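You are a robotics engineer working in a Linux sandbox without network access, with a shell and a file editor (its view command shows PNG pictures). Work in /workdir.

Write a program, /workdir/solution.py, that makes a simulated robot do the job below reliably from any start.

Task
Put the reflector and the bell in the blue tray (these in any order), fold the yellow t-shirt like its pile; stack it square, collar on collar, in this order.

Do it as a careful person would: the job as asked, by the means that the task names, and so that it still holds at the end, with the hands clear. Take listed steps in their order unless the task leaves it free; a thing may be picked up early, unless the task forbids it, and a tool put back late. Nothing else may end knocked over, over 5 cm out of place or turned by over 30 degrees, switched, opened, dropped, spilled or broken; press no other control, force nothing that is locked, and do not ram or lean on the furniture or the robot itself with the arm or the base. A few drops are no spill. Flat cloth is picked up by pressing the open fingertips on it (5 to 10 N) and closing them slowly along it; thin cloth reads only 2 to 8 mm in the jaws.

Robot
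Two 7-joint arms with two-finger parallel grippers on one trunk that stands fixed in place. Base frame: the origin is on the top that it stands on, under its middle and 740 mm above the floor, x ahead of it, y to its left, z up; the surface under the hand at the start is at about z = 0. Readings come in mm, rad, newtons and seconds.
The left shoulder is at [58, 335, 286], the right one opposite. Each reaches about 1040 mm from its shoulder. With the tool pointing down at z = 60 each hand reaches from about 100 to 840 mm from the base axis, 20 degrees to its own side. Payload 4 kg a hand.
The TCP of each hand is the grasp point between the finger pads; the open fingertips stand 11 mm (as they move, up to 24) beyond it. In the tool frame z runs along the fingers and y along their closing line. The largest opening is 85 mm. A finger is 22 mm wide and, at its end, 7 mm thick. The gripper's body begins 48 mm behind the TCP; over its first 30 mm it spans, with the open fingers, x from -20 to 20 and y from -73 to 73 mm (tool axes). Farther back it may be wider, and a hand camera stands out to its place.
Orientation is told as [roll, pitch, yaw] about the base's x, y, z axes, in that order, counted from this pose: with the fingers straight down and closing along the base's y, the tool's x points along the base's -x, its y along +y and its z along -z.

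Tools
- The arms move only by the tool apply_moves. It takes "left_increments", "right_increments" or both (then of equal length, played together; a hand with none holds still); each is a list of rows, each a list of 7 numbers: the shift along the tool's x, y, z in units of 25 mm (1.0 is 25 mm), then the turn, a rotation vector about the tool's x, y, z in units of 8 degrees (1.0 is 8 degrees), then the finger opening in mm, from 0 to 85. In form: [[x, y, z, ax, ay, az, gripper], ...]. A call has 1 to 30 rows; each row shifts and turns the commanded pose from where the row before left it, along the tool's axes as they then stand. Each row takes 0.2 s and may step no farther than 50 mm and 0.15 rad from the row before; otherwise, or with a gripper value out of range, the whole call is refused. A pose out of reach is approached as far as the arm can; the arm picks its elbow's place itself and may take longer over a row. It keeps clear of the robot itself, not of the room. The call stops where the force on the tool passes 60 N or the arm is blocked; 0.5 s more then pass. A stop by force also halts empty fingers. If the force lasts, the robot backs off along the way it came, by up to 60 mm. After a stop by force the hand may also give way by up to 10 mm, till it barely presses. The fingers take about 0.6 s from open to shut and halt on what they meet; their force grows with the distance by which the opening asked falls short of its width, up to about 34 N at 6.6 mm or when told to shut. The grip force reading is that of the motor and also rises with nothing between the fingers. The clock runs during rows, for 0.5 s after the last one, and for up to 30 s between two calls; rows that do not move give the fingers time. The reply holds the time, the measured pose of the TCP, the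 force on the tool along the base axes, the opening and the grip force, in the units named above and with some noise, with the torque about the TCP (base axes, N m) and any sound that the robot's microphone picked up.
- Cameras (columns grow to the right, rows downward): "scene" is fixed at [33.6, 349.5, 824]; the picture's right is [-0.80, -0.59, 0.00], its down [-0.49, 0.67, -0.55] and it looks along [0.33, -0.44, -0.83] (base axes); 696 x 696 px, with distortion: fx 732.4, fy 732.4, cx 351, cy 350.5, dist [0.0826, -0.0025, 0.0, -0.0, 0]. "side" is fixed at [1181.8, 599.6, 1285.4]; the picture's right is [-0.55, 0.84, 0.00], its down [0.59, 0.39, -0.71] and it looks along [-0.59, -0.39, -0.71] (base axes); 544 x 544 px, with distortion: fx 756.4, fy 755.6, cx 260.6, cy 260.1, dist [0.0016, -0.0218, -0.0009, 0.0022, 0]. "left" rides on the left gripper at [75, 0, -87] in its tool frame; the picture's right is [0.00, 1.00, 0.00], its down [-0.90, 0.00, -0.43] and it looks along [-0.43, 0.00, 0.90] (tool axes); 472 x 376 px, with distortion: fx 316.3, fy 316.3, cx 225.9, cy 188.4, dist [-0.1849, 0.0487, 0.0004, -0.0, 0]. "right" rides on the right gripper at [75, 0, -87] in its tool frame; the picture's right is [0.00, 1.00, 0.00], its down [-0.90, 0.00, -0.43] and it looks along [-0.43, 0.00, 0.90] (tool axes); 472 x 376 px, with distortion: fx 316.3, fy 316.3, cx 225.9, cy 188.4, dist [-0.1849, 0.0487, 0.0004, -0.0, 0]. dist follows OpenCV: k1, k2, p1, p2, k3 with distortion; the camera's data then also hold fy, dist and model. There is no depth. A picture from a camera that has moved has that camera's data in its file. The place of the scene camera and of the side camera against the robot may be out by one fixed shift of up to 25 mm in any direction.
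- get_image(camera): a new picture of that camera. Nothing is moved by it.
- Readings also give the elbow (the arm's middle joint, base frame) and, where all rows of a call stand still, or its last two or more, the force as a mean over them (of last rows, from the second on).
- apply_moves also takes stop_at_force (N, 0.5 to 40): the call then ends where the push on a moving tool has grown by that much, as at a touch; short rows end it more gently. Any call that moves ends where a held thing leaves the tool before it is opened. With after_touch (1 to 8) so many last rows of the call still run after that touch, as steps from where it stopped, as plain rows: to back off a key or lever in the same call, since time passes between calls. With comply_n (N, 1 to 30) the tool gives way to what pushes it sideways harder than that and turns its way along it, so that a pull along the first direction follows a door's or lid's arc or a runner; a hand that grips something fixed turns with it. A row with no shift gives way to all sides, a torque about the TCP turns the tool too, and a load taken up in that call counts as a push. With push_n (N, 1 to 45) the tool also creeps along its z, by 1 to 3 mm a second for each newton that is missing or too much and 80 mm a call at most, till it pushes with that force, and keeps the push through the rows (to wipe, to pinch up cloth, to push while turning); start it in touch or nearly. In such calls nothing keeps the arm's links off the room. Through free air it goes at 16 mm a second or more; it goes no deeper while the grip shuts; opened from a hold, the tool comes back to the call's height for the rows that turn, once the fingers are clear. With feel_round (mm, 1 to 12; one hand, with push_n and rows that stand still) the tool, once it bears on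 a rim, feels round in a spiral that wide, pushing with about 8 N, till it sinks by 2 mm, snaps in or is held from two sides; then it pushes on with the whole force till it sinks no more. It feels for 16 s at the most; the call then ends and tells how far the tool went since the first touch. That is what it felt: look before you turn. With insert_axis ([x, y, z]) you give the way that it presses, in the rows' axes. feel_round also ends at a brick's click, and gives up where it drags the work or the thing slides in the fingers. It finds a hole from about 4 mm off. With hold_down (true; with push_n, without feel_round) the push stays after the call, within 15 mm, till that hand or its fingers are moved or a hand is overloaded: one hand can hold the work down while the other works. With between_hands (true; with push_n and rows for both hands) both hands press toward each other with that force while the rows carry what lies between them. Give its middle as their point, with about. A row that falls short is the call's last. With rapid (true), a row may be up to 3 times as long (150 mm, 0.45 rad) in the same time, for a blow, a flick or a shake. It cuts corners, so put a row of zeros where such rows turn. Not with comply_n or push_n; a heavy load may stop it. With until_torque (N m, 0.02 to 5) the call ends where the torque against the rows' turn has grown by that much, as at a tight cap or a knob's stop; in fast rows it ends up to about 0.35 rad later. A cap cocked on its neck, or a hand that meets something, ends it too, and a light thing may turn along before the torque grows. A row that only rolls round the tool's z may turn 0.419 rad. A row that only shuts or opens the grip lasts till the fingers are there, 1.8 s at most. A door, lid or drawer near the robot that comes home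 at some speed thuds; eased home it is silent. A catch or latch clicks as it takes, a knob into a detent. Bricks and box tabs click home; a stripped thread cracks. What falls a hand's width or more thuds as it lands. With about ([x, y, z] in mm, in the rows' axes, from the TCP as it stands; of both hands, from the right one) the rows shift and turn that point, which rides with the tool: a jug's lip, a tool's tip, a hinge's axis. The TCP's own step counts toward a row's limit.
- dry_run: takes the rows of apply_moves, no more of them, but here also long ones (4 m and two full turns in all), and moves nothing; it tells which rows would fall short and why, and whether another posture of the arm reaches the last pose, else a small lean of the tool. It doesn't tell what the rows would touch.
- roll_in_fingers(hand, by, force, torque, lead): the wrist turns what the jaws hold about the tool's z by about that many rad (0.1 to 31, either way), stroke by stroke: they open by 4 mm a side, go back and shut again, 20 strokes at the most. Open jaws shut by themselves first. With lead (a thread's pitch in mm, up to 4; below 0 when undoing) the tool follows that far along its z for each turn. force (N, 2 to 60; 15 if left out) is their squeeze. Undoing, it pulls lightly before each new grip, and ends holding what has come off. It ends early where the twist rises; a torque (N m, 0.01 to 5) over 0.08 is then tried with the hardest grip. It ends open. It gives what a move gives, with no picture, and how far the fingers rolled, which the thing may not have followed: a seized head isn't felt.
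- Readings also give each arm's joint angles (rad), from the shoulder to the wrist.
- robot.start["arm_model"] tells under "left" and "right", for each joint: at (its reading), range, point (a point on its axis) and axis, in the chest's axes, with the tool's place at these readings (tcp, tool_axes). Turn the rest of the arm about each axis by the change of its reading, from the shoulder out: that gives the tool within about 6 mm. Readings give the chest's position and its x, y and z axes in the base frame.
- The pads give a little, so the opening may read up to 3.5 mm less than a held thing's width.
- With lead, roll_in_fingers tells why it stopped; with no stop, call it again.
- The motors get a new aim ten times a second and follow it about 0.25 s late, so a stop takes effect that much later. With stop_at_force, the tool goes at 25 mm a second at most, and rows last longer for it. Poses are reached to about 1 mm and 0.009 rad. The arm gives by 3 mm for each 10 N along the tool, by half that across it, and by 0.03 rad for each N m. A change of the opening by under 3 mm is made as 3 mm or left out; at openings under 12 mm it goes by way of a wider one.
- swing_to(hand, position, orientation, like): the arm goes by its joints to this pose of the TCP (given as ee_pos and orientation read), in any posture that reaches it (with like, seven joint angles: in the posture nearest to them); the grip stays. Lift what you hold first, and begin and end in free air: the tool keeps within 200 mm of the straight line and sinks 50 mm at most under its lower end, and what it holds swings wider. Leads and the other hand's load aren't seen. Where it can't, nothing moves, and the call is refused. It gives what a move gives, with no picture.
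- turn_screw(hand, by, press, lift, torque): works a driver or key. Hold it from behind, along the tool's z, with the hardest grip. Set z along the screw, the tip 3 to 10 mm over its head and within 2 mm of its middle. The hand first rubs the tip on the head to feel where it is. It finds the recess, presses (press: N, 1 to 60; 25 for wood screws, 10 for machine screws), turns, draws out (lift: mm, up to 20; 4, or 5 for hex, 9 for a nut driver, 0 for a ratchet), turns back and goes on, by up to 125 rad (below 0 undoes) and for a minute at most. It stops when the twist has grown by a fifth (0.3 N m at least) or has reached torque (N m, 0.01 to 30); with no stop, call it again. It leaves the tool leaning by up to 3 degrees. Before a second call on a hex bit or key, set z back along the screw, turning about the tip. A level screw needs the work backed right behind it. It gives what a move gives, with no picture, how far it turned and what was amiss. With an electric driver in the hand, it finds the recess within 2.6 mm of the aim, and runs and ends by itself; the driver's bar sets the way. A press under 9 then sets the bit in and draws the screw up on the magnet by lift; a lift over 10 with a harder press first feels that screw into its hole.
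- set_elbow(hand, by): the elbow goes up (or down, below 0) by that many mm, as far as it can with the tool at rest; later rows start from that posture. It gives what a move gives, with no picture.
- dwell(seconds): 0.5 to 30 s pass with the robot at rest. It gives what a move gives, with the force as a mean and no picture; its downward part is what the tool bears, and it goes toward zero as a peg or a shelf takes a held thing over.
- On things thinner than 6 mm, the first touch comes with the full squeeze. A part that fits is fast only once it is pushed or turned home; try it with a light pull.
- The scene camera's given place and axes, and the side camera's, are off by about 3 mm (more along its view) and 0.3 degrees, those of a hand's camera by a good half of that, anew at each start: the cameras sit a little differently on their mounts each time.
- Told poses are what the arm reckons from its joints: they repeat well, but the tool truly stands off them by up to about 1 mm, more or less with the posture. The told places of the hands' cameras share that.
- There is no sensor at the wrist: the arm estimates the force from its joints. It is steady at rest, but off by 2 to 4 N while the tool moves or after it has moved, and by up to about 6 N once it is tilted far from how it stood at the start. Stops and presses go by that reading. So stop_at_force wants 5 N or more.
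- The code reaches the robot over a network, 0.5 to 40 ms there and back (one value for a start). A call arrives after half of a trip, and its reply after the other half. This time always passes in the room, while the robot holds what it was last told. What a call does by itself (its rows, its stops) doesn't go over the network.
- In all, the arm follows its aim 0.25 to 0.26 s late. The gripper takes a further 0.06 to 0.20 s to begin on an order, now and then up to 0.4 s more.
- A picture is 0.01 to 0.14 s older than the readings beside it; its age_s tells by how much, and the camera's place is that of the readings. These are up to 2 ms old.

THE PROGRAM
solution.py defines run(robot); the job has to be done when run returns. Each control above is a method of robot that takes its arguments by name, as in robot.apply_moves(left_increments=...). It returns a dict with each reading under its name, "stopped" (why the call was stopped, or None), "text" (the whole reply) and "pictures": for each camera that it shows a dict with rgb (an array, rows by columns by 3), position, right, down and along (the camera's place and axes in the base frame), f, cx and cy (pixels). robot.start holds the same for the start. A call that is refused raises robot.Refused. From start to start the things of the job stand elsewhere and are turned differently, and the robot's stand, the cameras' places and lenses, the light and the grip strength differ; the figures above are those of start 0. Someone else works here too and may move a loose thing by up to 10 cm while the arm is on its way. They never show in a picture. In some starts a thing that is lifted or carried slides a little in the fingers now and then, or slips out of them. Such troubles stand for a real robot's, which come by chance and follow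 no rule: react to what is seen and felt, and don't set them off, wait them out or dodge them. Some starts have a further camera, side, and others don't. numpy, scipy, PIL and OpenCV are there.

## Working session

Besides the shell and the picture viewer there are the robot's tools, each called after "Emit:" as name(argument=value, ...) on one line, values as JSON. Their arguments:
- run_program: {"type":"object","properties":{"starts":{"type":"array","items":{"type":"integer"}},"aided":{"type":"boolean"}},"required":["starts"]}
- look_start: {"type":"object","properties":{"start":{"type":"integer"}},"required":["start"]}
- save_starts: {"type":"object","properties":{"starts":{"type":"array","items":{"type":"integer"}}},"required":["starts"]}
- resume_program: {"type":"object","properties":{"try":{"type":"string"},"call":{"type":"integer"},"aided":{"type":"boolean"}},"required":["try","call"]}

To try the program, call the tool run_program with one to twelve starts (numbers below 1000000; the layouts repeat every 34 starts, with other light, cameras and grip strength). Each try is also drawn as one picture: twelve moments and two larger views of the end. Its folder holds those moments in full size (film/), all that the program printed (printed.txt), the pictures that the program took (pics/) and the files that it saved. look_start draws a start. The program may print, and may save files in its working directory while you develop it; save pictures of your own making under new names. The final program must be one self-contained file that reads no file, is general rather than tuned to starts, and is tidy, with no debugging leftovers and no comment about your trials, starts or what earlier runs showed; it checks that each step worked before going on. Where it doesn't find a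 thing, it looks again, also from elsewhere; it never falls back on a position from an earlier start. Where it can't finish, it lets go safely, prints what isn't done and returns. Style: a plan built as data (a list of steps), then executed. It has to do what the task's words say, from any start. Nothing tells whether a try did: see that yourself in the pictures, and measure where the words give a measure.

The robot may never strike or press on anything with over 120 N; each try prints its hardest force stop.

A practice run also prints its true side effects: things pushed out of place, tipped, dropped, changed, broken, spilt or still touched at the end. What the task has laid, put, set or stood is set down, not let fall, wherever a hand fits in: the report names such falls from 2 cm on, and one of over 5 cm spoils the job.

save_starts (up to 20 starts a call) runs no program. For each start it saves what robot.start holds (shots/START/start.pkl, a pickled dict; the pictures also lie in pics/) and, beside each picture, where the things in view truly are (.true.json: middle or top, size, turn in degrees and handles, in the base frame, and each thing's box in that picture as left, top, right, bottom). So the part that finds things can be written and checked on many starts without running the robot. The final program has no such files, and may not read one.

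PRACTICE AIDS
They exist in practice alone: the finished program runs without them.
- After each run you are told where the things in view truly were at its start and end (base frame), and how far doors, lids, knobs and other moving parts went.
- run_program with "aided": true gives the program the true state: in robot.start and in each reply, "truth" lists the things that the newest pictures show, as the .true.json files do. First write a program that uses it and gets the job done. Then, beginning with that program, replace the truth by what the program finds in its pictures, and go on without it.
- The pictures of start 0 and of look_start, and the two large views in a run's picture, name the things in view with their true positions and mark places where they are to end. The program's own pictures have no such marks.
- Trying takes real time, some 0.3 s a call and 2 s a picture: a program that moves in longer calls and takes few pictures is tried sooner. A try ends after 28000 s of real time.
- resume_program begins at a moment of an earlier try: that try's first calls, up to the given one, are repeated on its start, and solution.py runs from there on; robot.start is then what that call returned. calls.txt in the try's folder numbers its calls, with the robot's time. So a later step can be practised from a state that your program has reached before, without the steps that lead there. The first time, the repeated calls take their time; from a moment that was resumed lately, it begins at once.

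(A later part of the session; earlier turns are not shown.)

```bash
cd /workdir; cat src/c_move.py src/d_look.py
```

```text
# ---------------------------------------------------------------- moving the arms

ROW_SHIFT, ROW_TURN, ROWS_PER_CALL = 46.0, 0.135, 30
OPEN, CLEAR_HEIGHT = 85.0, 150.0


def raised(pose, height):
    return pose + [0, 0, height, 0, 0, 0]


def in_free_air(pose, height=CLEAR_HEIGHT):
    """A pose lifted to a height; near the table a leaning hand is drawn back along its fingers."""
    back = pose[4:] * over(min(height, CLEAR_HEIGHT) - pose[2])
    return pose + [*-back, over(height - pose[2]), 0, 0, 0]


def to_polar(hand, pose):
    """A pose as seen from the shoulder: bearing, radius, height, yaw off the easy one, lean out and aside."""
    out = pose[:2] - SHOULDER[hand][:2]
    angle = bearing(out)
    return np.array([angle, np.linalg.norm(out), pose[2], pose[3] - easy_yaw(hand, pose), *turned(pose[4:], -angle)])


def from_polar(hand, polar):
    polar = np.asarray(polar, float)
    angle = polar[..., 0]
    return np.concatenate([SHOULDER[hand][:2] + polar[..., 1:2] * heading(angle), polar[..., 2:3],
                           (angle + SIDE[hand] * np.pi + polar[..., 3])[..., None],
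                           turned(polar[..., 4:], angle)], -1)


def route(hand, start, goal, height):
    """Poses that lead up from start, round the shoulder and down to goal."""
    near = np.linalg.norm(goal[:2] - start[:2]) < 30 and np.abs(goal[3:] - start[3:]).max() < 0.2
    ends = [to_polar(hand, pose if near else in_free_air(pose, height)) for pose in (start, goal)]
    return np.concatenate([[start], from_polar(hand, np.linspace(*ends, 4)), [goal]])


class Arms:
    """Both arms: the poses they were sent to, and the moves from there."""

    def __init__(self, robot):
        self.robot = robot
        self.limits = Limits()
        self.grip = {hand: OPEN for hand in HANDS}
        self.rows = {hand: [] for hand in HANDS}
        self.busy = set()
        self.reading = robot.start
        self.pose = self.measured()

    def measured(self):
        return {hand: pose_from_reading(hand, self.reading) for hand in HANDS}

    def width(self, hand):
        return self.reading[hand + "_gripper_width"]

    def call(self, control, **arguments):
        try:
            self.reading = getattr(self.robot, control)(**arguments)
        except self.robot.Refused as refusal:
            self.pose = self.measured()
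            raise Setback(f"{control} was refused: {refusal}")

    def add(self, poses=None, grips=None, step=ROW_SHIFT, rows=1):
        """Append rows that lead straight to the poses; the openings hold from the first of them."""
        poses, grips = poses or {}, grips or {}
        for hand, pose in poses.items():
            shift = np.linalg.norm(tcp_of(pose) - tcp_of(self.pose[hand]))
            turn = np.linalg.norm(pose[3:] - self.pose[hand][3:])
            rows = max(rows, int(np.ceil(shift / step)), int(np.ceil(turn / ROW_TURN)))
        if not rows:
            return
        self.grip.update(grips)
        self.busy.update(poses, grips)
        for hand in HANDS:
            way = np.linspace(self.pose[hand], poses.get(hand, self.pose[hand]), rows + 1)
            axes = tool_axes(way)
            back = np.swapaxes(axes[:-1], 1, 2)
            shifts = (back @ np.diff(tcp_of(way), axis=0)[..., None])[..., 0] / 25
            turns = np.degrees(Rotation.from_matrix(back @ axes[1:]).as_rotvec()) / 8
            self.rows[hand] += np.column_stack([shifts, turns, np.full(rows, self.grip[hand])]).tolist()
            self.pose[hand] = way[-1]

    def play(self, exact=True, **options):
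        """Run the rows collected so far; tells whether the hands arrived, as they have to if exact is set."""
        rows, busy = self.rows, self.busy or set(HANDS)
        self.rows, self.busy = {hand: [] for hand in HANDS}, set()
        stopped = None
        for first in range(0, len(rows["left"]), ROWS_PER_CALL):
            part = {hand: rows[hand][first:first + ROWS_PER_CALL] for hand in busy}
            self.call("apply_moves", **{hand + "_increments": part[hand] for hand in busy}, **options)
            stopped = self.reading["stopped"]
            if stopped or "out of reach" in self.reading["text"]:
                break
        measured = self.measured()
        arrived = not stopped and all(np.linalg.norm(tcp_of(measured[hand]) - tcp_of(self.pose[hand])) < 12
                                      for hand in busy)
        if options or not arrived:
            self.pose.update({hand: measured[hand] for hand in busy})
        if exact and not arrived:
            raise Setback(f"the move ended early: {stopped or 'out of reach'}")
        return arrived

    def follow(self, paths, step=ROW_SHIFT):
        for poses in zip(*paths.values()):
            moved = {hand: pose for hand, pose in zip(paths, poses) if np.abs(pose - self.pose[hand]).max() > 1e-6}
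            self.add(moved, step=step, rows=0)

    def swing(self, hand, pose):
        """Go to a pose by the joints, in the posture with the elbow up; tells whether there was a way."""
        turn = Rotation.from_matrix(tool_axes(pose) @ TOOL_DOWN).as_euler("xyz")
        try:
            self.call("swing_to", hand=hand, position=tcp_of(pose).tolist(), orientation=turn.tolist(),
                      like=posture(hand, pose)[0].tolist())
        except Setback:
            return False
        self.pose[hand] = self.measured()[hand]
        return True

    def aside(self, hand, others, sight=None):
        """A resting pose that is clear of the other hand's poses and of the balls in sight."""
        polar = np.array([(SIDE[hand] * angle, radius, z, 0, 0, 0) for angle in np.radians(np.arange(-20, 91, 15))
                          for radius in (350, 480) for z in (240, 380)])
        poses = np.concatenate([[self.pose[hand]], from_polar(hand, polar)])
        cost, balls = strain(hand, poses, self.limits)
        other = posture(OTHER[hand], np.reshape(others, (-1, 6)))[2]
        cost += crowding(gap(balls[:, None], ARM_RADII, other[None], ARM_RADII).min(1), 90)
        if sight is not None:
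            cost += crowding(gap(balls, ARM_RADII, sight, np.full(len(sight), 25.0)), 20)
        cost += np.linalg.norm(poses[:, :3] - self.pose[hand][:3], axis=1) / 300 + over(CLEAR_HEIGHT - poses[:, 2])
        return poses[cost.argmin()]

    def free_way(self, goals):
        """The easiest paths through free air to the goals; None if there are none."""
        orders = [[goals]]
        for first in HANDS:
            second = OTHER[first]
            out_of_the_way = self.aside(second, route(first, self.pose[first], goals[first], CLEAR_HEIGHT))
            orders.append([{first: goals[first]}, {second: goals[second]}])
            orders.append([{second: out_of_the_way}, {first: goals[first]}, {second: goals[second]}])
        options = []
        for order, height in itertools.product(orders, (CLEAR_HEIGHT, 300.0)):
            at, legs = dict(self.pose), []
            for leg in order:
                legs.append({hand: route(hand, at[hand], leg.get(hand, at[hand]), height) for hand in HANDS})
                at.update(leg)
            paths = {hand: np.concatenate([leg[hand] for leg in legs]) for hand in HANDS}
            options.append((worst_strain(paths, self.limits) + 2 * len(order) + height / 150, paths))
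        cost, paths = min(options, key=lambda option: option[0])
        now = worst_strain({hand: self.pose[hand][None] for hand in HANDS}, self.limits)
        return paths if cost < 4 * TOO_TIGHT + now else None

    def go_home(self):
        """Lift both hands and bring each arm before its shoulder, with its elbow up."""
        self.pose = self.measured()
        self.add({hand: in_free_air(self.pose[hand]) for hand in HANDS})
        self.play(exact=False)
        homes = {hand: from_polar(hand, [0, 400, 330, 0, 0, 0]) for hand in HANDS}
        left_over = [hand for hand in sorted(HANDS, key=lambda hand: -SIDE[hand] * self.pose[hand][1])
                     if not self.swing(hand, homes[hand])]
        if left_over:
            self.follow(self.free_way(homes) or {hand: route(hand, self.pose[hand], homes[hand], 300) for hand in HANDS})
            self.play(exact=False)
        for hand in left_over:
            self.swing(hand, homes[hand])

    def travel(self, goals, grips):
        """Go through free air to the goals, setting the openings on the way; if that fails, by way of home."""
        goals = {**self.pose, **goals}
        for second_try in (False, True):
            if second_try:
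                self.go_home()
            paths = self.free_way(goals)
            if paths:
                self.follow({hand: path[:2] for hand, path in paths.items()})
                self.grip.update(grips)
                self.follow({hand: path[2:] for hand, path in paths.items()})
                self.add(grips=grips)
                if self.play(exact=False):
                    return
        self.limits.missed += [(hand, goals[hand]) for hand in grips]
        raise Setback("there is no free way for the arms")
# ---------------------------------------------------------------- looking

CAMERA_PLACE = np.array([75.0, 0.0, -87.0])
CAMERA_AXES = np.array([[0.0, 1.0, 0.0], [-0.90, 0.0, -0.43], [-0.43, 0.0, 0.90]]).T


class Sheet:
    """A map of square cells on the table; rows grow with x and columns with y."""

    def __init__(self, low, high, cell):
        self.low, self.cell = np.asarray(low, float), cell
        self.shape = tuple(np.ceil((np.asarray(high) - self.low) / cell).astype(int))
        self.xy = self.place(np.stack(np.indices(self.shape), -1))

    @classmethod
    def around(cls, middle, reach, cell):
        return cls(np.asarray(middle) - reach, np.asarray(middle) + reach, cell)

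    def place(self, cells):
        return self.low + self.cell * np.asarray(cells)

    def read(self, image, xy, outside=0.0):
        cells = np.moveaxis((np.asarray(xy)[..., :2] - self.low) / self.cell, -1, 0)
        flat = ndimage.map_coordinates(image, cells.reshape(2, -1), output=np.float32, order=1, cval=outside)
        return flat.reshape(cells.shape[1:])


def behind_fingers(x, y):
    """Which places of a hand camera's picture (in focal lengths from its middle) the open fingers hide."""
    return (y > 0.115) & (np.abs(x) > 0.305 + 0.35 * over(y - 0.27))


class View:
    """One picture of a hand's camera, with the parts that show the robot itself masked."""

    def __init__(self, picture, balls):
        self.rgb = np.asarray(picture["rgb"])
        self.position = np.asarray(picture["position"], float)
        self.axes = np.array([picture[key] for key in ("right", "down", "along")], float).T
        self.focal = np.array([picture["f"], picture.get("fy", picture["f"])])
        self.middle = np.array([picture["cx"], picture["cy"]])
        self.dist = picture.get("dist", [0.0] * 5)
        rows, columns = np.indices(self.rgb.shape[:2])
        hidden = behind_fingers((columns - self.middle[0]) / self.focal[0], (rows - self.middle[1]) / self.focal[1])
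        hidden = hidden.astype(np.uint8)
        for *centre, radius in balls:
            sight = centre - self.position
            first = unit(np.cross(sight, self.axes[:, 0]))
            ring = heading(np.linspace(0, 2 * np.pi, 16)) @ np.array([first, unit(np.cross(sight, first))])
            outline = self.pixels(centre + 1.1 * radius * ring)
            outline = outline[outline[:, 0] > -999]
            if len(outline) > 2:
                cv2.fillConvexPoly(hidden, cv2.convexHull(outline.astype(np.int32)), 1)
        self.free = 1 - hidden
        self.free[[0, -1]] = self.free[:, [0, -1]] = 0

    def pixels(self, points):
        local = (points - self.position) @ self.axes
        x, y = (local[..., k] / np.maximum(local[..., 2], 1.0) for k in (0, 1))
        k1, k2, p1, p2, k3 = self.dist
        r = np.minimum(x * x + y * y, 3.0)
        gain = 1 + r * (k1 + r * (k2 + r * k3))
        bent = np.stack([x * gain + 2 * p1 * x * y + p2 * (r + 2 * x * x),
                         y * gain + 2 * p2 * x * y + p1 * (r + 2 * y * y)], -1)
        return np.where((r < 3.0)[..., None], bent * self.focal + self.middle, -1000.0)

    def top(self, sheet, z):
        """The picture laid onto the level plane at height z, and where it shows that plane."""
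        where = self.pixels(np.dstack([sheet.xy, np.full(sheet.shape, z)])).astype(np.float32)
        return (cv2.remap(self.rgb, where, None, cv2.INTER_CUBIC),
                cv2.remap(self.free, where, None, cv2.INTER_NEAREST) > 0)


class Mosaic:
    """Several pictures as one: each place is taken from the one that sees it most steeply."""

    def __init__(self, views):
        self.views = views

    def top(self, sheet, z):
        image, best = np.zeros(sheet.shape + (3,), np.uint8), np.zeros(sheet.shape)
        for view in self.views:
            rgb, seen = view.top(sheet, z)
            steepness = seen / (1 + np.linalg.norm(sheet.xy - view.position[:2], axis=-1))
            image[steepness > best] = rgb[steepness > best]
            best = np.maximum(best, steepness)
        return image, best > 0


def viewpoint(arms, points, hands=HANDS, nearest=230.0, avoid=()):
    """The hand and the pose from which the points are all seen, as near and as steeply as may be."""
    aim = points.mean(0)
    offsets = np.arange(-270, 271, 54)
    grid = np.array(list(itertools.product(offsets, offsets, (150, 210, 280, 350, 420, 490),
                                           np.radians(np.arange(-90, 91, 30)), np.radians([-12, 0, 12, 25, 38]))))
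    best = []
    for hand in hands:
        tips = np.column_stack([aim[:2] + grid[:, :2], grid[:, 2]])
        yaws = easy_yaw(hand, tips) + grid[:, 3]
        poses = np.column_stack([tips, yaws, -grid[:, 4:] * heading(yaws)])
        axes = tool_axes(poses)
        cameras = tips + axes @ (CAMERA_PLACE - [0, 0, TCP_TO_TIP])
        local = (points[None] - cameras[:, None]) @ axes @ CAMERA_AXES
        x, y = (local[..., k] / np.maximum(local[..., 2], 1.0) for k in (0, 1))
        hidden = (np.abs(x) > 0.72) | (np.abs(y) > 0.58) | behind_fingers(x, y)
        sight = aim - cameras
        distance = np.linalg.norm(sight, axis=1)
        cost = (40 * hidden.mean(1) + np.abs(distance - nearest) / 80 + 10 * (1 - (sight[:, 2] / distance) ** 2)
                + np.abs(poses[:, 3] - arms.pose[hand][3]) * 0.25
                + np.linalg.norm(tips - arms.pose[hand][:3], axis=1) / 700)
        for view in avoid:
            cost += over(120 - np.linalg.norm(cameras - view.position, axis=1)) / 20
        reachable = np.linalg.norm(tips - (WRIST_TO_TCP + TCP_TO_TIP) * axes[..., 2] - SHOULDER[hand], axis=1) < 700
        few = np.argsort(cost + 100 * ~reachable)[:600]
        cost = cost[few] + strain(hand, poses[few], arms.limits)[0]
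        best.append((cost.min(), hand, poses[few[cost.argmin()]], cameras[few[cost.argmin()]]))
    return min(best, key=lambda choice: choice[0])[1:]


def snap(arms, hand):
    fixed = np.concatenate([MAST_BALLS, *COLUMN_BALLS.values()])
    other = np.column_stack([posture(OTHER[hand], arms.pose[OTHER[hand]])[2], ARM_RADII])
    return View(arms.robot.get_image(camera=hand)["pictures"][hand], np.concatenate([fixed, other]))


def look_at(arms, points, **wishes):
    """Take a picture that shows the points, with the other arm out of the way."""
    hand, pose, camera = viewpoint(arms, points, **wishes)
    sight = np.linspace(points, np.tile(camera, (len(points), 1)), 8).reshape(-1, 3)
    arms.travel({hand: pose, OTHER[hand]: arms.aside(OTHER[hand], pose, sight)}, {hand: OPEN})
    return snap(arms, hand)


def disc(middle, radius, z=0.0):
    """Points that stand for a round patch."""
    ring = np.asarray(middle)[:2] + radius * heading(np.arange(12) * np.pi / 6)
    return np.column_stack([ring, np.full(12, z)])
```

```bash
cd /workdir; cat src/e_find.py src/f_scene.py
```

```text
# ---------------------------------------------------------------- finding things

TRAY_SIZE, PILE_SIZE = (170.0, 130.0, 35.0), (229.0, 189.0, 42.0)
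REFLECTOR_SIZE, BELL_SIZE = (60.0, 36.0, 24.0), (56.0, 43.0, 35.0)
# Half the outline of a folded shirt, as (toward the collar, aside) from its middle.
FOLDED_HALF = [(-112, 0), (-112, 76), (-103, 84), (0, 88), (83, 90), (96, 64), (108, 50), (100, 25), (98, 0)]


class Colours:
    """Which cells of a picture have which colour, told by ratios so that the brightness does not matter."""

    def __init__(self, rgb, seen):
        red, green, blue = np.moveaxis(np.log(cv2.GaussianBlur(rgb.astype(np.float32), (0, 0), 0.8) + 6), -1, 0)
        self.seen, self.light, self.warmth = seen, (red + green) / 2, red - blue
        yellowness = 2 * green - red - blue
        brown = seen & (self.warmth > 0.35) & (self.warmth < 1.1) & (np.abs(yellowness) < 0.25)
        self.table_warmth, plain = np.median([self.warmth[brown], yellowness[brown]], 1) if brown.any() else (0.65, 0)
        self.table = brown & (self.warmth > self.table_warmth - 0.25)
        self.yellow = seen & (yellowness > plain + 0.27) & (self.warmth > 0.6)
        self.blue = seen & (green - blue < -0.14) & (self.warmth < -0.2)
        self.red = seen & (red - green > 0.9)


def smoothed(mask, cells):
    return cv2.GaussianBlur(mask.astype(np.float32), (0, 0), cells) > 0.5


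def blobs(mask, sheet, least):
    """The connected parts of a mask with at least that area, holes filled, the largest first."""
    labels, count = ndimage.label(mask)
    areas = np.bincount(labels.ravel(), minlength=count + 1)[1:] * sheet.cell ** 2
    return [ndimage.binary_fill_holes(labels == k + 1) for k in np.argsort(-areas) if areas[k] >= least]


def enclosing_box(xy, height=0.0):
    middle, size, degrees = cv2.minAreaRect(np.asarray(xy, np.float32))
    angle = np.radians(degrees + (90 if size[1] > size[0] else 0))
    return Box(np.array(middle), angle, max(size), min(size), height)


def signed_distance(mask, sheet):
    """For each cell the distance from the mask's edge; negative inside."""
    inside, outside = (cv2.distanceTransform(m.astype(np.uint8), cv2.DIST_L2, 5) for m in (mask, ~mask))
    return (outside - inside + mask - 0.5) * sheet.cell


def mirrored(half):
    half = np.array(half, float)
    return np.concatenate([half, half[::-1] * [1, -1]])


def evenly(line, spacing):
    """Points at even distances along a line."""
    way = np.concatenate([[0], np.cumsum(np.linalg.norm(np.diff(line, axis=0), axis=1))])
    steps = np.linspace(0, way[-1], max(int(way[-1] / spacing), 2), endpoint=False)
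    return np.stack([np.interp(steps, way, line[:, k]) for k in (0, 1)], -1)


def fit_outline(sheet, mask, outline, guess):
    """The place and angle (x, y, angle) at which an outline lies best on a mask's edge, and its misfits."""
    distance = signed_distance(mask, sheet)

    def misfit(place):
        return sheet.read(distance, place[:2] + turned(outline, place[2] / 100), 50.0)

    start = np.array([guess[0], guess[1], guess[2] * 100])
    best = least_squares(lambda step: misfit(start + step - 1), np.ones(3), loss="cauchy", f_scale=5.0, diff_step=0.2)
    place = start + best.x - 1
    return place * [1, 1, 0.01], misfit(place)


def print_mask(colours, cloth, sheet):
    """The cells of a cloth that bear the grey print."""
    inner = signed_distance(cloth, sheet) < -12
    if not (inner & colours.seen).any():
        return inner
    return inner & colours.seen & (colours.warmth < 0.78 * np.median(colours.warmth[inner & colours.seen]))


def find_tray(view, sheet, allowed=True):
    colours = Colours(*view.top(sheet, TRAY_SIZE[2]))
    for blob in blobs(colours.blue & allowed, sheet, 6000):
        box = enclosing_box(sheet.xy[blob], TRAY_SIZE[2])
        if abs(box.length - TRAY_SIZE[0]) < 22 and abs(box.width - TRAY_SIZE[1]) < 22:
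            return Box(box.middle, box.angle, *TRAY_SIZE)


def find_reflector(view, sheet, allowed=True):
    colours = Colours(*view.top(sheet, 20.0))
    for blob in blobs(colours.red & allowed, sheet, 450):
        box = enclosing_box(sheet.xy[blob], REFLECTOR_SIZE[2])
        if 45 < box.length < 80 and 14 < box.width < 55 and colours.seen[box.distance(sheet.xy) < 4].all():
            return box


def find_bell(view, sheet, allowed=True):
    """The bell is a grey disc with a sharp edge all round; its angle is that of its dark lever."""
    colours = Colours(*view.top(sheet, 16.0))
    radius = BELL_SIZE[1] / 2
    steps = np.arange(-int(36 / sheet.cell), int(36 / sheet.cell) + 1) * sheet.cell
    inner = np.hypot(*np.meshgrid(steps, steps)) < radius - 2
    grey = cv2.filter2D(over(1 - np.abs(colours.warmth - 0.1) / 0.6), -1, inner / inner.sum())
    whole = cv2.blur(colours.seen.astype(np.float32), inner.shape, borderType=cv2.BORDER_CONSTANT) > 0.9
    places = sheet.xy[(grey > 0.5) & whole & allowed]
    if not len(places):
        return None
    angles = np.radians(np.arange(0, 360, 5))
    inside, outside = (places[:, None] + (radius + step) * heading(angles[::3]) for step in (-4, 4))
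    edge = sum(np.abs(sheet.read(layer, inside) - sheet.read(layer, outside)) * weight
               for layer, weight in ((colours.warmth, 1.0), (colours.light, 0.4)))
    score = np.sort(edge, axis=1)[:, :16].mean(1)
    if score.max() < 0.2:
        return None
    middle = places[score > 0.95 * score.max()]
    middle = middle[np.linalg.norm(middle - places[score.argmax()], axis=1) < 10].mean(0)
    spokes = middle + np.multiply.outer([radius + 4, radius + 7], heading(angles))
    shade = sheet.read(colours.light + over(colours.warmth) + colours.blue, spokes).mean(0)
    shade = ndimage.gaussian_filter1d(shade, 1.2, mode="wrap") - ndimage.median_filter(shade, 15, mode="wrap")
    return Box(middle, angles[shade.argmin()], *BELL_SIZE)


def find_pile(view, sheet, allowed=True):
    """The pile has the outline of a folded shirt and a print; its angle points to the collar."""
    colours = Colours(*view.top(sheet, PILE_SIZE[2] - 8))
    parts = blobs(colours.yellow & allowed, sheet, 20000)
    if not parts:
        return None
    cloth = np.any(parts, axis=0)
    printed, depth = print_mask(colours, cloth, sheet), -signed_distance(cloth, sheet)
    peaks, count = ndimage.label((depth > 60) & (depth > ndimage.maximum_filter(depth, int(90 / sheet.cell)) - 6))
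    outline, fits = evenly(mirrored(FOLDED_HALF), 8), []
    for peak, angle in itertools.product(range(1, count + 1), np.radians(np.arange(0, 360, 45))):
        place, misfit = fit_outline(sheet, cloth, outline, [*sheet.xy[peaks == peak].mean(0), angle])
        box = Box(place[:2], place[2], *PILE_SIZE)
        along = box.local(sheet.xy[printed & (box.distance(sheet.xy) < -15)])[:, 0]
        chest_print = ((along < 0).sum() - (along > 15).sum()) * sheet.cell ** 2
        fits.append((np.minimum(np.abs(misfit), 15).mean() - np.clip(chest_print / 400, -3, 3), box))
    misfit, box = min(fits, key=lambda fit: fit[0], default=(np.inf, None))
    return box if misfit < 4.5 else None


def table_map(views, sheet):
    """The table as a box, boxes for the foreign things on it, and the cells that have been seen."""
    table, foreign, seen = (np.zeros(sheet.shape) for _ in range(3))
    for view in views:
        colours = Colours(*view.top(sheet, 0.0))
        table += colours.table
        known = (colours.yellow | colours.blue | colours.red).astype(np.uint8)
        foreign += colours.seen & ~colours.table & ~cv2.dilate(known, np.ones((21, 21))).astype(bool)
        seen += colours.seen
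    parts = blobs(smoothed(table > seen / 2, 2.0), sheet, 50000)
    if not parts:
        raise Setback("the table is not in sight")
    box = enclosing_box(sheet.xy[parts[0]])
    things = blobs(smoothed((foreign == seen) & (seen > 0), 2.0) & (box.distance(sheet.xy) < -15), sheet, 4000)
    return box, [enclosing_box(sheet.xy[thing], 110.0) for thing in things], seen > 0
# ---------------------------------------------------------------- the scene and the small things

FINDERS = {"tray": (find_tray, 120.0), "pile": (find_pile, 165.0),
           "reflector": (find_reflector, 70.0), "bell": (find_bell, 70.0)}
# The overview: for each picture the hands' (bearing outward in degrees, radius, lean outward in degrees).
OVERVIEW = [{"left": (50, 400, 10), "right": (50, 400, 10)}, {"left": (0, 430, 20), "right": (0, 430, 20)},
            {"left": (-45, 450, 0)}]
SMALL_THINGS = ("reflector", "bell")
CARRY_HEIGHT, TRAY_FLOOR, TRAY_SLOTS = 50.0, 4.0, (38.0, -38.0)


def resting_on(pose):
    """The pose in which a leaning fingertip's lower edge is where the middle of the tip was."""
    return pose + [*(6 * pose[4:]), 7 * np.sin(np.linalg.norm(pose[4:])), 0, 0, 0]


class Scene:
    """The arms and all that has been seen on the table."""

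    def __init__(self, robot):
        self.arms = Arms(robot)
        self.sheet = Sheet((-250, -1150), (1050, 1150), 3.5)
        self.views, self.fixed, self.things = [], [], {}
        self.table = self.seen = self.shirt = self.place = self.frame = self.cloth = None
        self.held = []          # where the hands last let go of the shirt
        self.stacked = None     # the packet's place while it lies on the pile

    def note(self, name, box):
        self.things[name] = box
        self.arms.limits.boxes = self.fixed + [box for name, box in self.things.items() if name in ("tray", "pile")]

    def map_table(self):
        self.table, self.fixed, self.seen = table_map(self.views, self.sheet)
        rear = -np.sign(across(heading(self.table.angle))[0]) * (self.table.width / 2 + 500)
        self.fixed.append(Box(self.table.point(0.0, rear), self.table.angle, 4000.0, 1000.0, 2000.0))

    def spot(self, name, views, sheet):
        allowed = self.table.distance(sheet.xy) < (-22 if name == "bell" else 10)
        return next(filter(None, (FINDERS[name][0](view, sheet, allowed) for view in views)), None)

    def places_to_search(self, near):
        """Patches that cover the table within reach: first those not seen yet, then those near a place."""
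        places = self.sheet.xy[::70, ::70].reshape(-1, 2)
        reach = np.min([np.linalg.norm(places - SHOULDER[hand][:2], axis=1) for hand in HANDS], 0)
        places = places[(self.table.distance(places) < 60) & (places[:, 0] > 100) & (reach < 850)]
        if near is not None:
            return places[np.argsort(np.linalg.norm(places - near, axis=1))]
        return places[np.argsort(self.sheet.read(cv2.blur(self.seen.astype(np.float32), (70, 70)), places))]

    def locate(self, name, hands=HANDS):
        """Measure a thing from close by; search the table if it is not where it was last seen."""
        radius, guess = FINDERS[name][1], self.things.get(name)
        places, views = iter(self.places_to_search(guess and guess.middle)), []
        for _ in range(16):
            if guess is None:
                place = next(places, None)
                if place is None:
                    break
                self.views.append(look_at(self.arms, disc(place, 230), avoid=views))
                self.map_table()
                guess = self.spot(name, self.views[-1:], self.sheet)
                continue
            views.append(look_at(self.arms, disc(guess.middle, radius), hands=hands, avoid=views))
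            box = self.spot(name, views[-1:], Sheet.around(guess.middle, radius + 130, 1.5))
            if box and np.linalg.norm(box.middle - guess.middle) < 30:
                self.note(name, box)
                return box
            guess = box
        raise Setback(f"the {name} was not found")


def overview(scene):
    """Bring the arms into their working posture and take pictures of the whole table."""
    arms = scene.arms
    arms.go_home()
    scene.views = []
    for stands in OVERVIEW:
        arms.travel({hand: from_polar(hand, [SIDE[hand] * np.radians(angle), radius, 450, 0, np.radians(lean), 0])
                     for hand, (angle, radius, lean) in stands.items()}, dict.fromkeys(HANDS, OPEN))
        scene.views += [snap(arms, hand) for hand in stands]


def survey(scene):
    """Find the table and the things on it."""
    overview(scene)
    scene.map_table()
    for name in FINDERS:
        box = scene.spot(name, [Mosaic(scene.views), *scene.views], scene.sheet)
        if box:
            scene.note(name, box)
    scene.locate("pile")
    scene.shirt = spot_shirt(scene)


def spot_shirt(scene):
    """The box round the largest yellow cloth beside the pile."""
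    xy = scene.sheet.xy
    loose = (scene.things["pile"].distance(xy) > 25) & (scene.table.distance(xy) < 30)
    parts = blobs(Colours(*Mosaic(scene.views).top(scene.sheet, 20.0)).yellow & loose, scene.sheet, 9000)
    return enclosing_box(xy[parts[0]], 110.0) if parts else None


def finger_room(middle, closing, opening, boxes):
    """The least distance from the two opened fingers to the boxes."""
    frame = Box(np.asarray(middle)[:2], closing, 0, 0)
    aside, along = np.meshgrid([-11, 0, 11], np.outer([1, -1], opening / 2 + np.array([0, 14])))
    return min((box.distance(frame.point(along, aside)).min() for box in boxes), default=np.inf)


def plan_pick(scene, name):
    """The hand, its opening and its poses (take, lift, carry, set down) for putting a thing in the tray."""
    thing, tray = scene.things[name], scene.things["tray"]
    heap = [scene.shirt] if scene.shirt else []
    others = [box for other, box in scene.things.items() if other != name] + heap
    slot = max((tray.point(along) for along in TRAY_SLOTS),
               key=lambda slot: min([box.distance(slot) for box in others if box is not tray] + [60]))
    grips = ([(90, thing.width), (0, thing.length)] if name == "reflector"
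             else [(degrees, thing.width) for degrees in (90, 70, 110, 50, 130)])
    points = np.array([at_height(thing.middle, 3), at_height(thing.middle, CARRY_HEIGHT),
                       at_height(slot, CARRY_HEIGHT), at_height(slot, 3 + TRAY_FLOOR)])
    limits, options = Limits(scene.fixed + heap + [scene.things["pile"]], scene.arms.limits.missed), []
    for (rank, (degrees, width)), hand, flip in itertools.product(enumerate(grips), HANDS, (False, True)):
        closing, opening = thing.angle + np.radians(degrees), min(width + 28, OPEN)
        turn = wrap(tray.angle + np.pi / 2 - closing, np.pi)
        turn -= flip * np.sign(turn) * np.pi
        track = Track(points, closing, 400, 1e4, turn * np.array([0, 0, 1, 1]), rolls=0.0)
        poses, cost = orient({hand: track}, limits)
        cost += over(width - 45) / 5 + rank + abs(turn)
        cost += 3 * over(6 - finger_room(thing.middle, closing, opening, others))
        options.append((cost, hand, opening, width, np.array([resting_on(pose) for pose in poses[hand]])))
    cost, *choice = min(options, key=lambda option: option[0])
    if cost > 3 * TOO_TIGHT:
        raise Setback(f"the {name} is out of reach")
    return choice


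def lower(arms, hand, pose, force):
    """Go down to a pose or until something is touched; tells how far above the pose the hand ended."""
    arms.add({hand: pose})
    arms.play(exact=False, stop_at_force=force)
    return arms.pose[hand][2] - pose[2]


def in_tray(scene, name):
    thing = scene.things.get(name)
    return thing is not None and scene.things["tray"].distance(thing.middle) < -15


def put_in_tray(scene, name):
    arms = scene.arms
    scene.locate("tray")
    scene.locate(name)
    if in_tray(scene, name):
        return
    hand, opening, width, (take, lift, carry, put) = plan_pick(scene, name)
    above = raised(take, 85)
    arms.travel({hand: above, OTHER[hand]: arms.aside(OTHER[hand], [above, take, carry])}, {hand: OPEN})
    view = snap(arms, hand)
    now = scene.spot(name, [view], Sheet.around(take[:2], 150, 1.5))
    slant = np.linalg.norm(view.position[:2] - take[:2]) / view.position[2]
    if now and np.linalg.norm(now.middle - scene.things[name].middle) > 9 + 16 * slant:
        scene.note(name, now)
        raise Setback(f"the {name} has moved")
    arms.add({hand: lift}, {hand: opening})
    arms.play()
    if lower(arms, hand, take, 10) > 6:
        raise Setback(f"the fingers came down on something beside the {name}")
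    arms.add(grips={hand: 0.0})
    arms.add(grips={hand: 0.0})
    arms.play()
    held = arms.width(hand)
    if abs(held - width) > 12:
        raise Setback(f"the {name} is not in the fingers")
    arms.add({hand: lift}, step=25)
    arms.add({hand: carry}, step=30)
    arms.play()
    if abs(arms.width(hand) - held) > 8:
        raise Setback(f"the {name} slipped out")
    if lower(arms, hand, raised(put, -4), 7) > 26:
        arms.add({hand: carry})
        arms.add({hand: lift}, step=30)
        arms.play()
        lower(arms, hand, raised(take, -4), 7)
        raise Setback(f"the way into the tray was not free for the {name}")
    scene.note(name, Box(put[:2], 0.0, *BELL_SIZE))
    arms.add(grips={hand: min(held + 14, OPEN)}, rows=2)
    arms.add({hand: raised(put, 80)}, step=25)
    arms.play()
    scene.locate("tray")
    scene.locate(name)
    if not in_tray(scene, name):
        raise Setback(f"the {name} is not in the tray")


def let_go(arms):
    """Set down whatever the hands hold, right where they are, and lift them clear."""
    arms.pose = arms.measured()
    holding = [hand for hand in HANDS if arms.grip[hand] < 1 and arms.width(hand) > 1]
    if holding:
        arms.add({hand: raised(arms.pose[hand], min(60 - arms.pose[hand][2], 0)) for hand in holding}, step=25)
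        arms.play(exact=False, stop_at_force=8)
        for hand in holding:
            lower(arms, hand, resting_on(raised(arms.pose[hand], 4 - arms.pose[hand][2])), 7)
    arms.add(grips={hand: min(arms.width(hand) + 24, OPEN) for hand in HANDS if arms.grip[hand] < 30}, rows=2)
    arms.add({hand: in_free_air(arms.pose[hand], 120) for hand in HANDS}, step=25)
    arms.play(exact=False)
```

```bash
cd /workdir; cat src/g_cloth.py src/h_fold.py
```

```text
# ---------------------------------------------------------------- seeing the shirt

# A spread shirt, measured from the middle of its hem as (toward the collar, aside).
SHIRT_LENGTH, BODY_HALF, ARMPIT, CUFF = 432.0, 158.0, 250.0, (332.0, 228.0)
SHIRT_AREA = 145000.0
# The collar's seam is an arc round the neck, with these half axes (down the chest, aside).
COLLAR_SEAM, NECK_TO_PRINT = (60.0, 55.0), 146.0


@dataclass
class Corner:
    place: np.ndarray
    inward: np.ndarray
    angle: float        # between the edges right at the corner
    wide_angle: float   # between the edges a hand's width away

    def inside(self, depth):
        return self.place + depth * self.inward


def count_near(corners, places):
    return sum(any(np.linalg.norm(corner.place - place) < 60 for place in places) for corner in corners)


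def grown(box, margin):
    return Box(box.middle, box.angle, box.length + 2 * margin, box.width + 2 * margin, box.height)


def cover(box, view, sheet, z):
    """The cells of the plane at height z in which a picture shows a box."""
    corners = box.corners() - view.position[:2]
    levels = [view.position[:2] + corners * (view.position[2] - z) / (view.position[2] - h) for h in (0, box.height)]
    cells = (np.concatenate(levels) - sheet.low) / sheet.cell
    return cv2.fillConvexPoly(np.zeros(sheet.shape, np.uint8), cv2.convexHull(cells[:, ::-1].astype(np.int32)), 1) > 0


class Cloth:
    """The largest yellow cloth in the pictures, as it lies at height z; the pile is left out."""

    def __init__(self, views, middle, z, pile=None):
        self.sheet = sheet = Sheet.around(middle, 420, 2.0)
        self.colours = colours = Colours(*Mosaic(views).top(sheet, z))
        yellow = smoothed(colours.yellow, 1.0)
        for view in views if pile else []:
            yellow &= ~cover(grown(pile, 5), view, sheet, z)
        parts = blobs(ndimage.binary_opening(yellow, iterations=2), sheet, 12000)
        if not parts:
            raise Setback("the shirt is not in sight")
        self.mask = parts[0]
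        self.area = self.mask.sum() * sheet.cell ** 2
        self.box = enclosing_box(sheet.xy[self.mask], 110.0)
        self.distances = signed_distance(self.mask, sheet)
        line = max(cv2.findContours(self.mask.astype(np.uint8), cv2.RETR_EXTERNAL, cv2.CHAIN_APPROX_NONE)[0], key=len)
        self.edge = evenly(sheet.place(np.concatenate([line, line[:1]])[:, 0, ::-1]), 3.0)
        self.hidden = 3.0 * (sheet.read(cv2.erode(colours.seen.astype(np.uint8), np.ones((5, 5))), self.edge) < 1).sum()
        self.printed = print_mask(colours, self.mask, sheet)

    def distance(self, xy):
        return self.sheet.read(self.distances, xy, 100.0)

    def corners(self):
        """The places where the outline turns outward sharply."""
        edge = ndimage.gaussian_filter1d(self.edge, 0.8, axis=0, mode="wrap")
        back, ahead, far_back, far_ahead = (unit(np.roll(edge, steps, 0) - edge) for steps in (11, -11, 35, -35))
        inward = unit(back + ahead)
        angle, wide = (np.arccos(np.clip((a * b).sum(1), -1, 1)) for a, b in ((back, ahead), (far_back, far_ahead)))
        angle = np.where(self.distance(edge + 8 * inward) < 0, angle, np.pi)
        sharpest = (angle < np.radians(135)) & (angle == ndimage.minimum_filter1d(angle, 13, mode="wrap"))
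        return [Corner(self.edge[k], inward[k], angle[k], wide[k]) for k in np.flatnonzero(sharpest)]

    def far_corners(self, held):
        """Pairs of corners, the sharpest and farthest apart first; those just held come late."""
        return sorted(itertools.combinations(self.corners(), 2), key=lambda pair: (
            40 * (pair[0].angle + pair[1].angle) - np.linalg.norm(pair[0].place - pair[1].place)
            + 170 * count_near(pair, held)))

    def hem(self, held):
        """Two square corners with a straight edge as long as the hem between them, or None."""
        fits = []
        for pair in itertools.combinations(self.corners(), 2):
            width = np.linalg.norm(pair[0].place - pair[1].place)
            bulge = np.abs(self.distance(np.linspace(pair[0].place, pair[1].place, 20))).max()
            skew = sum(abs(angle - np.pi / 2) for corner in pair for angle in (corner.angle, corner.wide_angle))
            misfit = bulge + 15 * skew + over(2 * BODY_HALF - width) / 6 + over(width - 2 * BODY_HALF - 10)
            fits.append((misfit + 5 * count_near(pair, held) ** 2, pair))
        misfit, pair = min(fits, key=lambda fit: fit[0], default=(np.inf, None))
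        return pair if misfit < 60 and self.area > 0.35 * SHIRT_AREA else None

    def spread_frame(self, guess, table):
        """Where a flat shirt lies near a guess (the hem's middle, the collar's way), or None."""
        body = evenly(np.array([(ARMPIT - 50, -BODY_HALF), (0, -BODY_HALF), (0, BODY_HALF), (ARMPIT - 50, BODY_HALF)]), 10)
        place, misfit = fit_outline(self.sheet, self.mask, body, [*guess.middle, guess.angle])
        frame = Box(place[:2], place[2], 0, 0)
        shoulders = frame.point(np.array([340, 340, 375]), np.array([-95, 95, 0]))
        covered = (self.distance(shoulders) < 0) | (table.distance(shoulders) > 0)
        near = np.linalg.norm(frame.middle - guess.middle) < 70 and abs(frame.angle - guess.angle) < 0.25
        whole = covered.all() and self.area > 0.8 * SHIRT_AREA
        return frame if near and whole and np.percentile(np.abs(misfit), 85) < 14 else None

    def corners_at(self, places):
        corners = self.corners()
        return [min(corners, key=lambda corner: np.linalg.norm(corner.place - place)) for place in places]

    def shows_print(self):
        return self.printed.sum() * self.sheet.cell ** 2 > 500

    def ends(self, frame, half_width):
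        """Between which distances along a frame's axis the cloth lies."""
        along, aside = frame.local(self.edge).T
        along = along[np.abs(aside) < half_width]
        if len(along) < 10:
            raise Rumpled("the shirt does not lie where it was laid")
        return np.median(along[along < (along.min() + along.max()) / 2]), along.max()

    def sides(self, frame, low, high):
        """For each side of a frame's axis (1 is its left), how far out the cloth ends between two distances along it."""
        along, aside = frame.local(self.sheet.xy[self.mask]).T
        bands = [aside[np.abs(along - middle) < 3] for middle in np.linspace(low, high, 5)]
        if not all(len(band) for band in bands):
            raise Rumpled("the shirt does not lie where it was laid")
        return {side: np.median([(side * band).max() for band in bands]) for side in (1, -1)}


def find_front(view, pile):
    """Where the neck and the middle of the print lie on the pile, from its middle; None if the print is hidden."""
    sheet = Sheet.around(pile.middle, 220, 1.5)
    colours = Colours(*view.top(sheet, pile.height + 20))
    cloth = ndimage.binary_fill_holes(colours.yellow) & (pile.distance(sheet.xy) < 40)
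    printed = print_mask(colours, cloth, sheet)
    if printed.sum() * sheet.cell ** 2 < 300:
        return None
    chest = pile.local(sheet.xy[printed]).mean(0)
    dark = cv2.GaussianBlur(colours.light, (0, 0), 2.5) - colours.light
    dark = cv2.GaussianBlur(np.clip(dark, -0.04, 0.04) * ndimage.binary_erosion(cloth, iterations=4), (0, 0), 1.0)
    seam = heading(np.radians(np.arange(115, 246, 3))) * COLLAR_SEAM
    necks = chest + np.array(list(itertools.product(NECK_TO_PRINT + np.arange(-18, 19, 1.5), np.arange(-45, 46, 1.5))))
    match = sheet.read(dark, pile.point(*np.moveaxis(necks[:, None] + seam, -1, 0))).mean(1)
    return necks[match.argmax()], chest
# ---------------------------------------------------------------- planning the shirt's moves

# The folded shirt is a little narrower at the hem, so that the lower half stays hidden under the chest.
PACKET_LENGTH, HEM_HALF, SHOULDER_HALF = 229.0, 82.0, 88.0
EDGE_INSET, CORNER_INSET, HEM_STRETCH, HEM_DROP = 3.0, 8.0, 10.0, 420.0
CUFF_SPAN, CUFF_DROP, SHOULDER_DROP = 415.0, 345.0, 400.0
FOLD_OVERHANG = 27.0    # how far the packet's fold lies behind the place where the fingers let go
FLAP_SHIFT = 8.0        # both sides are put down this far to the left of their mirror images
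PINCH_HEIGHT, PINCH_OPENING = 1.0, 36.0
STRIP_INSET, STRIP_OPENING, STRIP_TAKEN = 6.0, 40.0, 33.0
PACKET_INSET, PACKET_OPENING, PACKET_GRIP = 20.0, 56.0, 42.0


def lay_way(end, axis, length, laid):
    """The way that lays hanging cloth out along an axis, moving against it and dragging the cloth a little."""
    taut = min(laid - 60, 0.75 * length)
    steps = [(laid + 35, length + 10), (laid - 0.4 * taut, length - 0.4 * taut), (laid - taut, length - taut + 5),
             (6, 16), (0, 10)]
    return np.array([at_height(end + along * axis, z) for along, z in steps])


def hang_tracks(pinches, span, last_span, way, axis):
    """Both hands lift their pinches (left, right), draw them apart, and follow the way side by side."""
    middle, line = np.mean(pinches, 0), pinches[0] - pinches[1]
    turn = wrap(bearing(across(axis)) - bearing(line))
    lifted = 0.3 * middle + 0.7 * way[1, :2]
    rise = ((middle, PINCH_HEIGHT), (middle, 90), (lifted, 220), (lifted, 225), ((lifted + way[0, :2]) / 2, way[0, 2] + 25))
    middles = np.concatenate([[at_height(xy, z) for xy, z in rise], way])
    turns = turn * np.array([0, 0, 0.4, 0.4, 0.7] + [1] * len(way))
    first = np.linalg.norm(line)
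    spans = np.array([first, first, min(first + 20, span), *[span] * 4, *[last_span] * 3])
    offsets = np.column_stack([heading(bearing(line) + turns) * spans[:, None] / 2, 0 * spans])
    return {hand: Track(middles + SIDE[hand] * offsets, bearing(across(line)), 20, 8, turns) for hand in HANDS}


def arc_track(start, end, height, insist, drawback=0.0):
    """A pinch that is carried over in an arc, as when turning a page."""
    angles = np.linspace(0, np.pi, 5)
    xy = start + np.outer(1 - np.cos(angles), end - start) / 2
    z = np.linspace(PINCH_HEIGHT, height, 5) + 0.375 * np.linalg.norm(end - start) * np.sin(angles)
    return Track(np.column_stack([xy, z]), bearing(end - start), insist, 25, drawback=drawback)


def either_way(tracks):
    """The ways to share one or two tracks out to the hands."""
    return [dict(zip(hands, tracks)) for hands in (HANDS, HANDS[::-1])]


def easiest(options, limits):
    """The paths for the best of several sets of tracks, and their cost."""
    rated = [(*orient(tracks, limits), max(track.drawback for track in tracks.values())) for tracks in options]
    return min(rated, key=lambda result: result[1] + result[2])[:2]


def side_track(frame, side, along, aside, line, drawback=0.0):
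    """The arc that mirrors a place on one side of the shirt in a line along it."""
    end = side * (2 * line - aside) + FLAP_SHIFT
    return arc_track(frame.point(along, side * aside), frame.point(along, end), 12, 10, drawback=drawback)


def hem_tracks(frame, side, start, edge):
    """Arcs for the side's edge: best from the hem's corner, else from farther up."""
    return [side_track(frame, side, start + 15 + farther, edge - EDGE_INSET, HEM_HALF + 8, farther / 10)
            for farther in (0, 25, 50)]


def sleeve_track(frame, side, along, aside):
    """A sleeve that does not lie stretched out has slack, and so is drawn farther over."""
    return side_track(frame, side, along, aside, SHOULDER_HALF + 12 - np.clip(CUFF[1] - aside, 0, 45) / 4)


def half_tracks(frame, length, half_width):
    """The arcs that bring the hem of the narrow strip up toward the shoulders; the pinches take up some cloth."""
    end = 2 * (length - PACKET_LENGTH - STRIP_TAKEN) - STRIP_INSET
    return [arc_track(frame.point(STRIP_INSET, aside), frame.point(end, aside), 22, 20)
            for aside in (half_width - 20, 20 - half_width)]


def transfer_tracks(packet, goal, flip, short):
    """Lift the packet by its fold, hang it over the goal's collar end, or short of it, and lay it front up.

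    The boxes point to the collar, and their height is that of the surface under the packet.
    """
    length = packet.length - PACKET_INSET
    lifts = [(PACKET_INSET, 4), (55, 110), (150, length + 50)]
    touch = packet.length / 2 - short
    end = min(touch - length + 5, PACKET_INSET + 5 - packet.length / 2)
    lay = [(-60, length + 35), (touch - 40, length + 30), (touch, length + 8), (touch - 12, length - 25),
           (end + 0.62 * length, 0.68 * length), (end + 0.25 * length, 0.33 * length), (end, 14)]
    turns = wrap(goal.angle + flip * np.pi - packet.angle) * np.repeat([0, 1], [len(lifts), len(lay)])
    leans = np.outer(np.arange(len(turns)) >= len(turns) - 2, 0.5 * heading(goal.angle))
    tracks = {}
    for hand in HANDS:
        aside = PACKET_GRIP * SIDE[hand] * np.sign(np.cos(packet.angle))
        points = [at_height(packet.point(along - packet.length / 2, aside), packet.height + z) for along, z in lifts]
        points += [at_height(goal.point(along, -aside if flip else aside), goal.height + z) for along, z in lay]
        tracks[hand] = Track(np.array(points), packet.angle, 60, 15, turns, leans, rolls=2.0, drawback=short / 2)
    return tracks


def room(scene, xy):
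    """The distance from places on the table to the nearest thing or part of the robot."""
    feet = np.array([(0, 0), SHOULDER["left"][:2], SHOULDER["right"][:2]])
    return np.min([box.distance(xy) for box in scene.arms.limits.boxes]
                  + [np.linalg.norm(xy - foot, axis=-1) - 55 for foot in feet], 0)


def awkward(xy, hands=HANDS):
    """A rough measure of how far the hands have to lean to get to places on the table."""
    reach = [np.linalg.norm(xy - SHOULDER[hand][:2], axis=-1) for hand in hands]
    return np.min([(over(280 - r) / 85) ** 2 + (over(r - 660) / 85) ** 2 for r in reach], 0)


def frames_to_try(scene, rough_cost, count):
    """The frames (middle, angle) that a rough cost finds best, no two of them alike."""
    grid = np.array(list(itertools.product(np.arange(90, 700, 12), np.arange(-700, 701, 14),
                                           np.radians(np.arange(-45, 46, 5)))))
    grid = grid[(scene.table.distance(grid) < -20) & (room(scene, grid[:, :2]) > 15)]

    def at(points):
        return grid[:, None, :2] + turned(np.array(points, float)[None], grid[:, 2:])

    cost, found = rough_cost(at) + (grid[:, 2] / 0.4) ** 2, []
    left = cost.copy()
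    for _ in range(count):
        best = left.argmin()
        found.append((cost[best], Box(grid[best, :2], grid[best, 2], 0, 0)))
        left[np.linalg.norm((grid - grid[best]) * [1.5, 1, 200], axis=1) < 45] = np.inf
    return found


def choose_frame(scene):
    """Where to spread the shirt for folding: the middle of its hem and the direction of its collar."""
    body = [(SHIRT_LENGTH, 0), *itertools.product(np.linspace(0, 370, 9), np.linspace(-BODY_HALF, BODY_HALF, 7))]
    hem, cuffs = mirrored([(0, BODY_HALF)]), mirrored([CUFF])

    def rough_cost(at):
        cost = (over(22 - room(scene, at(body))) / 8).max(1) ** 2
        cost += (over(45 - room(scene, at(hem))) / 15).sum(1) + (over(30 - room(scene, at(cuffs))) / 18).sum(1)
        cost += ((over(scene.table.distance(at(hem)) + 30) / 6) ** 2).sum(1)
        cost += ((over(scene.table.distance(at(cuffs)) + 25) / 14) ** 2).sum(1)
        cost += (over(scene.table.distance(at(body))).max(1) / 45) ** 2
        cost += sum(awkward(at([(0, SIDE[hand] * BODY_HALF), (SHIRT_LENGTH, SIDE[hand] * BODY_HALF)]), [hand]).sum(1)
                    for hand in HANDS)
        return cost

    def full_cost(frame):
        axis = heading(frame.angle)
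        way = lay_way(frame.point(15), axis, HEM_DROP, HEM_DROP)[[0, 2, 4]]
        lay = {hand: Track(way + at_height(SIDE[hand] * BODY_HALF * across(axis), 0), frame.angle, 20, 8)
               for hand in HANDS}
        moves = [[lay], either_way(half_tracks(frame, SHIRT_LENGTH, HEM_HALF))]
        moves += [either_way([hem_tracks(frame, side, 0, BODY_HALF)[1], sleeve_track(frame, side, *np.subtract(CUFF, 12))])
                  for side in (1, -1)]
        return sum(easiest(options, scene.arms.limits)[1] for options in moves) / 3

    return min(frames_to_try(scene, rough_cost, 5), key=lambda found: found[0] + full_cost(found[1]))[1]


def opening_tracks(scene, pinches, span, drop):
    """Lift two corners, draw them apart, and lay the shirt out in a free lane, its lower edge away from the robot."""
    frame = scene.place
    far = next(along for along in range(390, 0, -10) if along < 240
               or scene.table.distance(frame.point(along, np.array([BODY_HALF, -BODY_HALF]))).max() < -55)
    near = max(far - drop, 50)
    lane = np.arange(near - 10, near + 190, 20)
    left, right = (next(aside for aside in range(140, 300, 8) if aside > 270
                        or room(scene, frame.point(lane, side * aside)).min() < 35) for side in (1, -1))
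    last = min(span, left + right)
    offset = np.clip(0, last / 2 - right, left - last / 2)
    way = lay_way(frame.point(near, offset), heading(frame.angle), drop, far - near)
    return hang_tracks(pinches, span, last, way, heading(frame.angle))


def spreading_tracks(scene, pinches):
    """Hang the shirt by its hem, held taut so that it does not roll over, and lay it out in its place."""
    axis, span = heading(scene.place.angle), 2 * (BODY_HALF - CORNER_INSET)
    way = lay_way(scene.place.point(15), axis, HEM_DROP, HEM_DROP)
    tracks = hang_tracks(pinches, span + HEM_STRETCH, span + HEM_STRETCH, way, axis)
    for hand, track in tracks.items():
        track.points[-1, :2] -= SIDE[hand] * (HEM_STRETCH - 4) / 2 * across(axis)
    return tracks


def crosswise_tracks(scene, pinches, side):
    """Hang the shirt by its hem and set it down with the hem turned by a right angle."""
    axis, span = side * across(heading(scene.place.angle)), 2 * (BODY_HALF - CORNER_INSET)
    way = lay_way(scene.place.point(185) - 70 * axis, axis, HEM_DROP, 130)
    return hang_tracks(pinches, span, span, way, axis)
```

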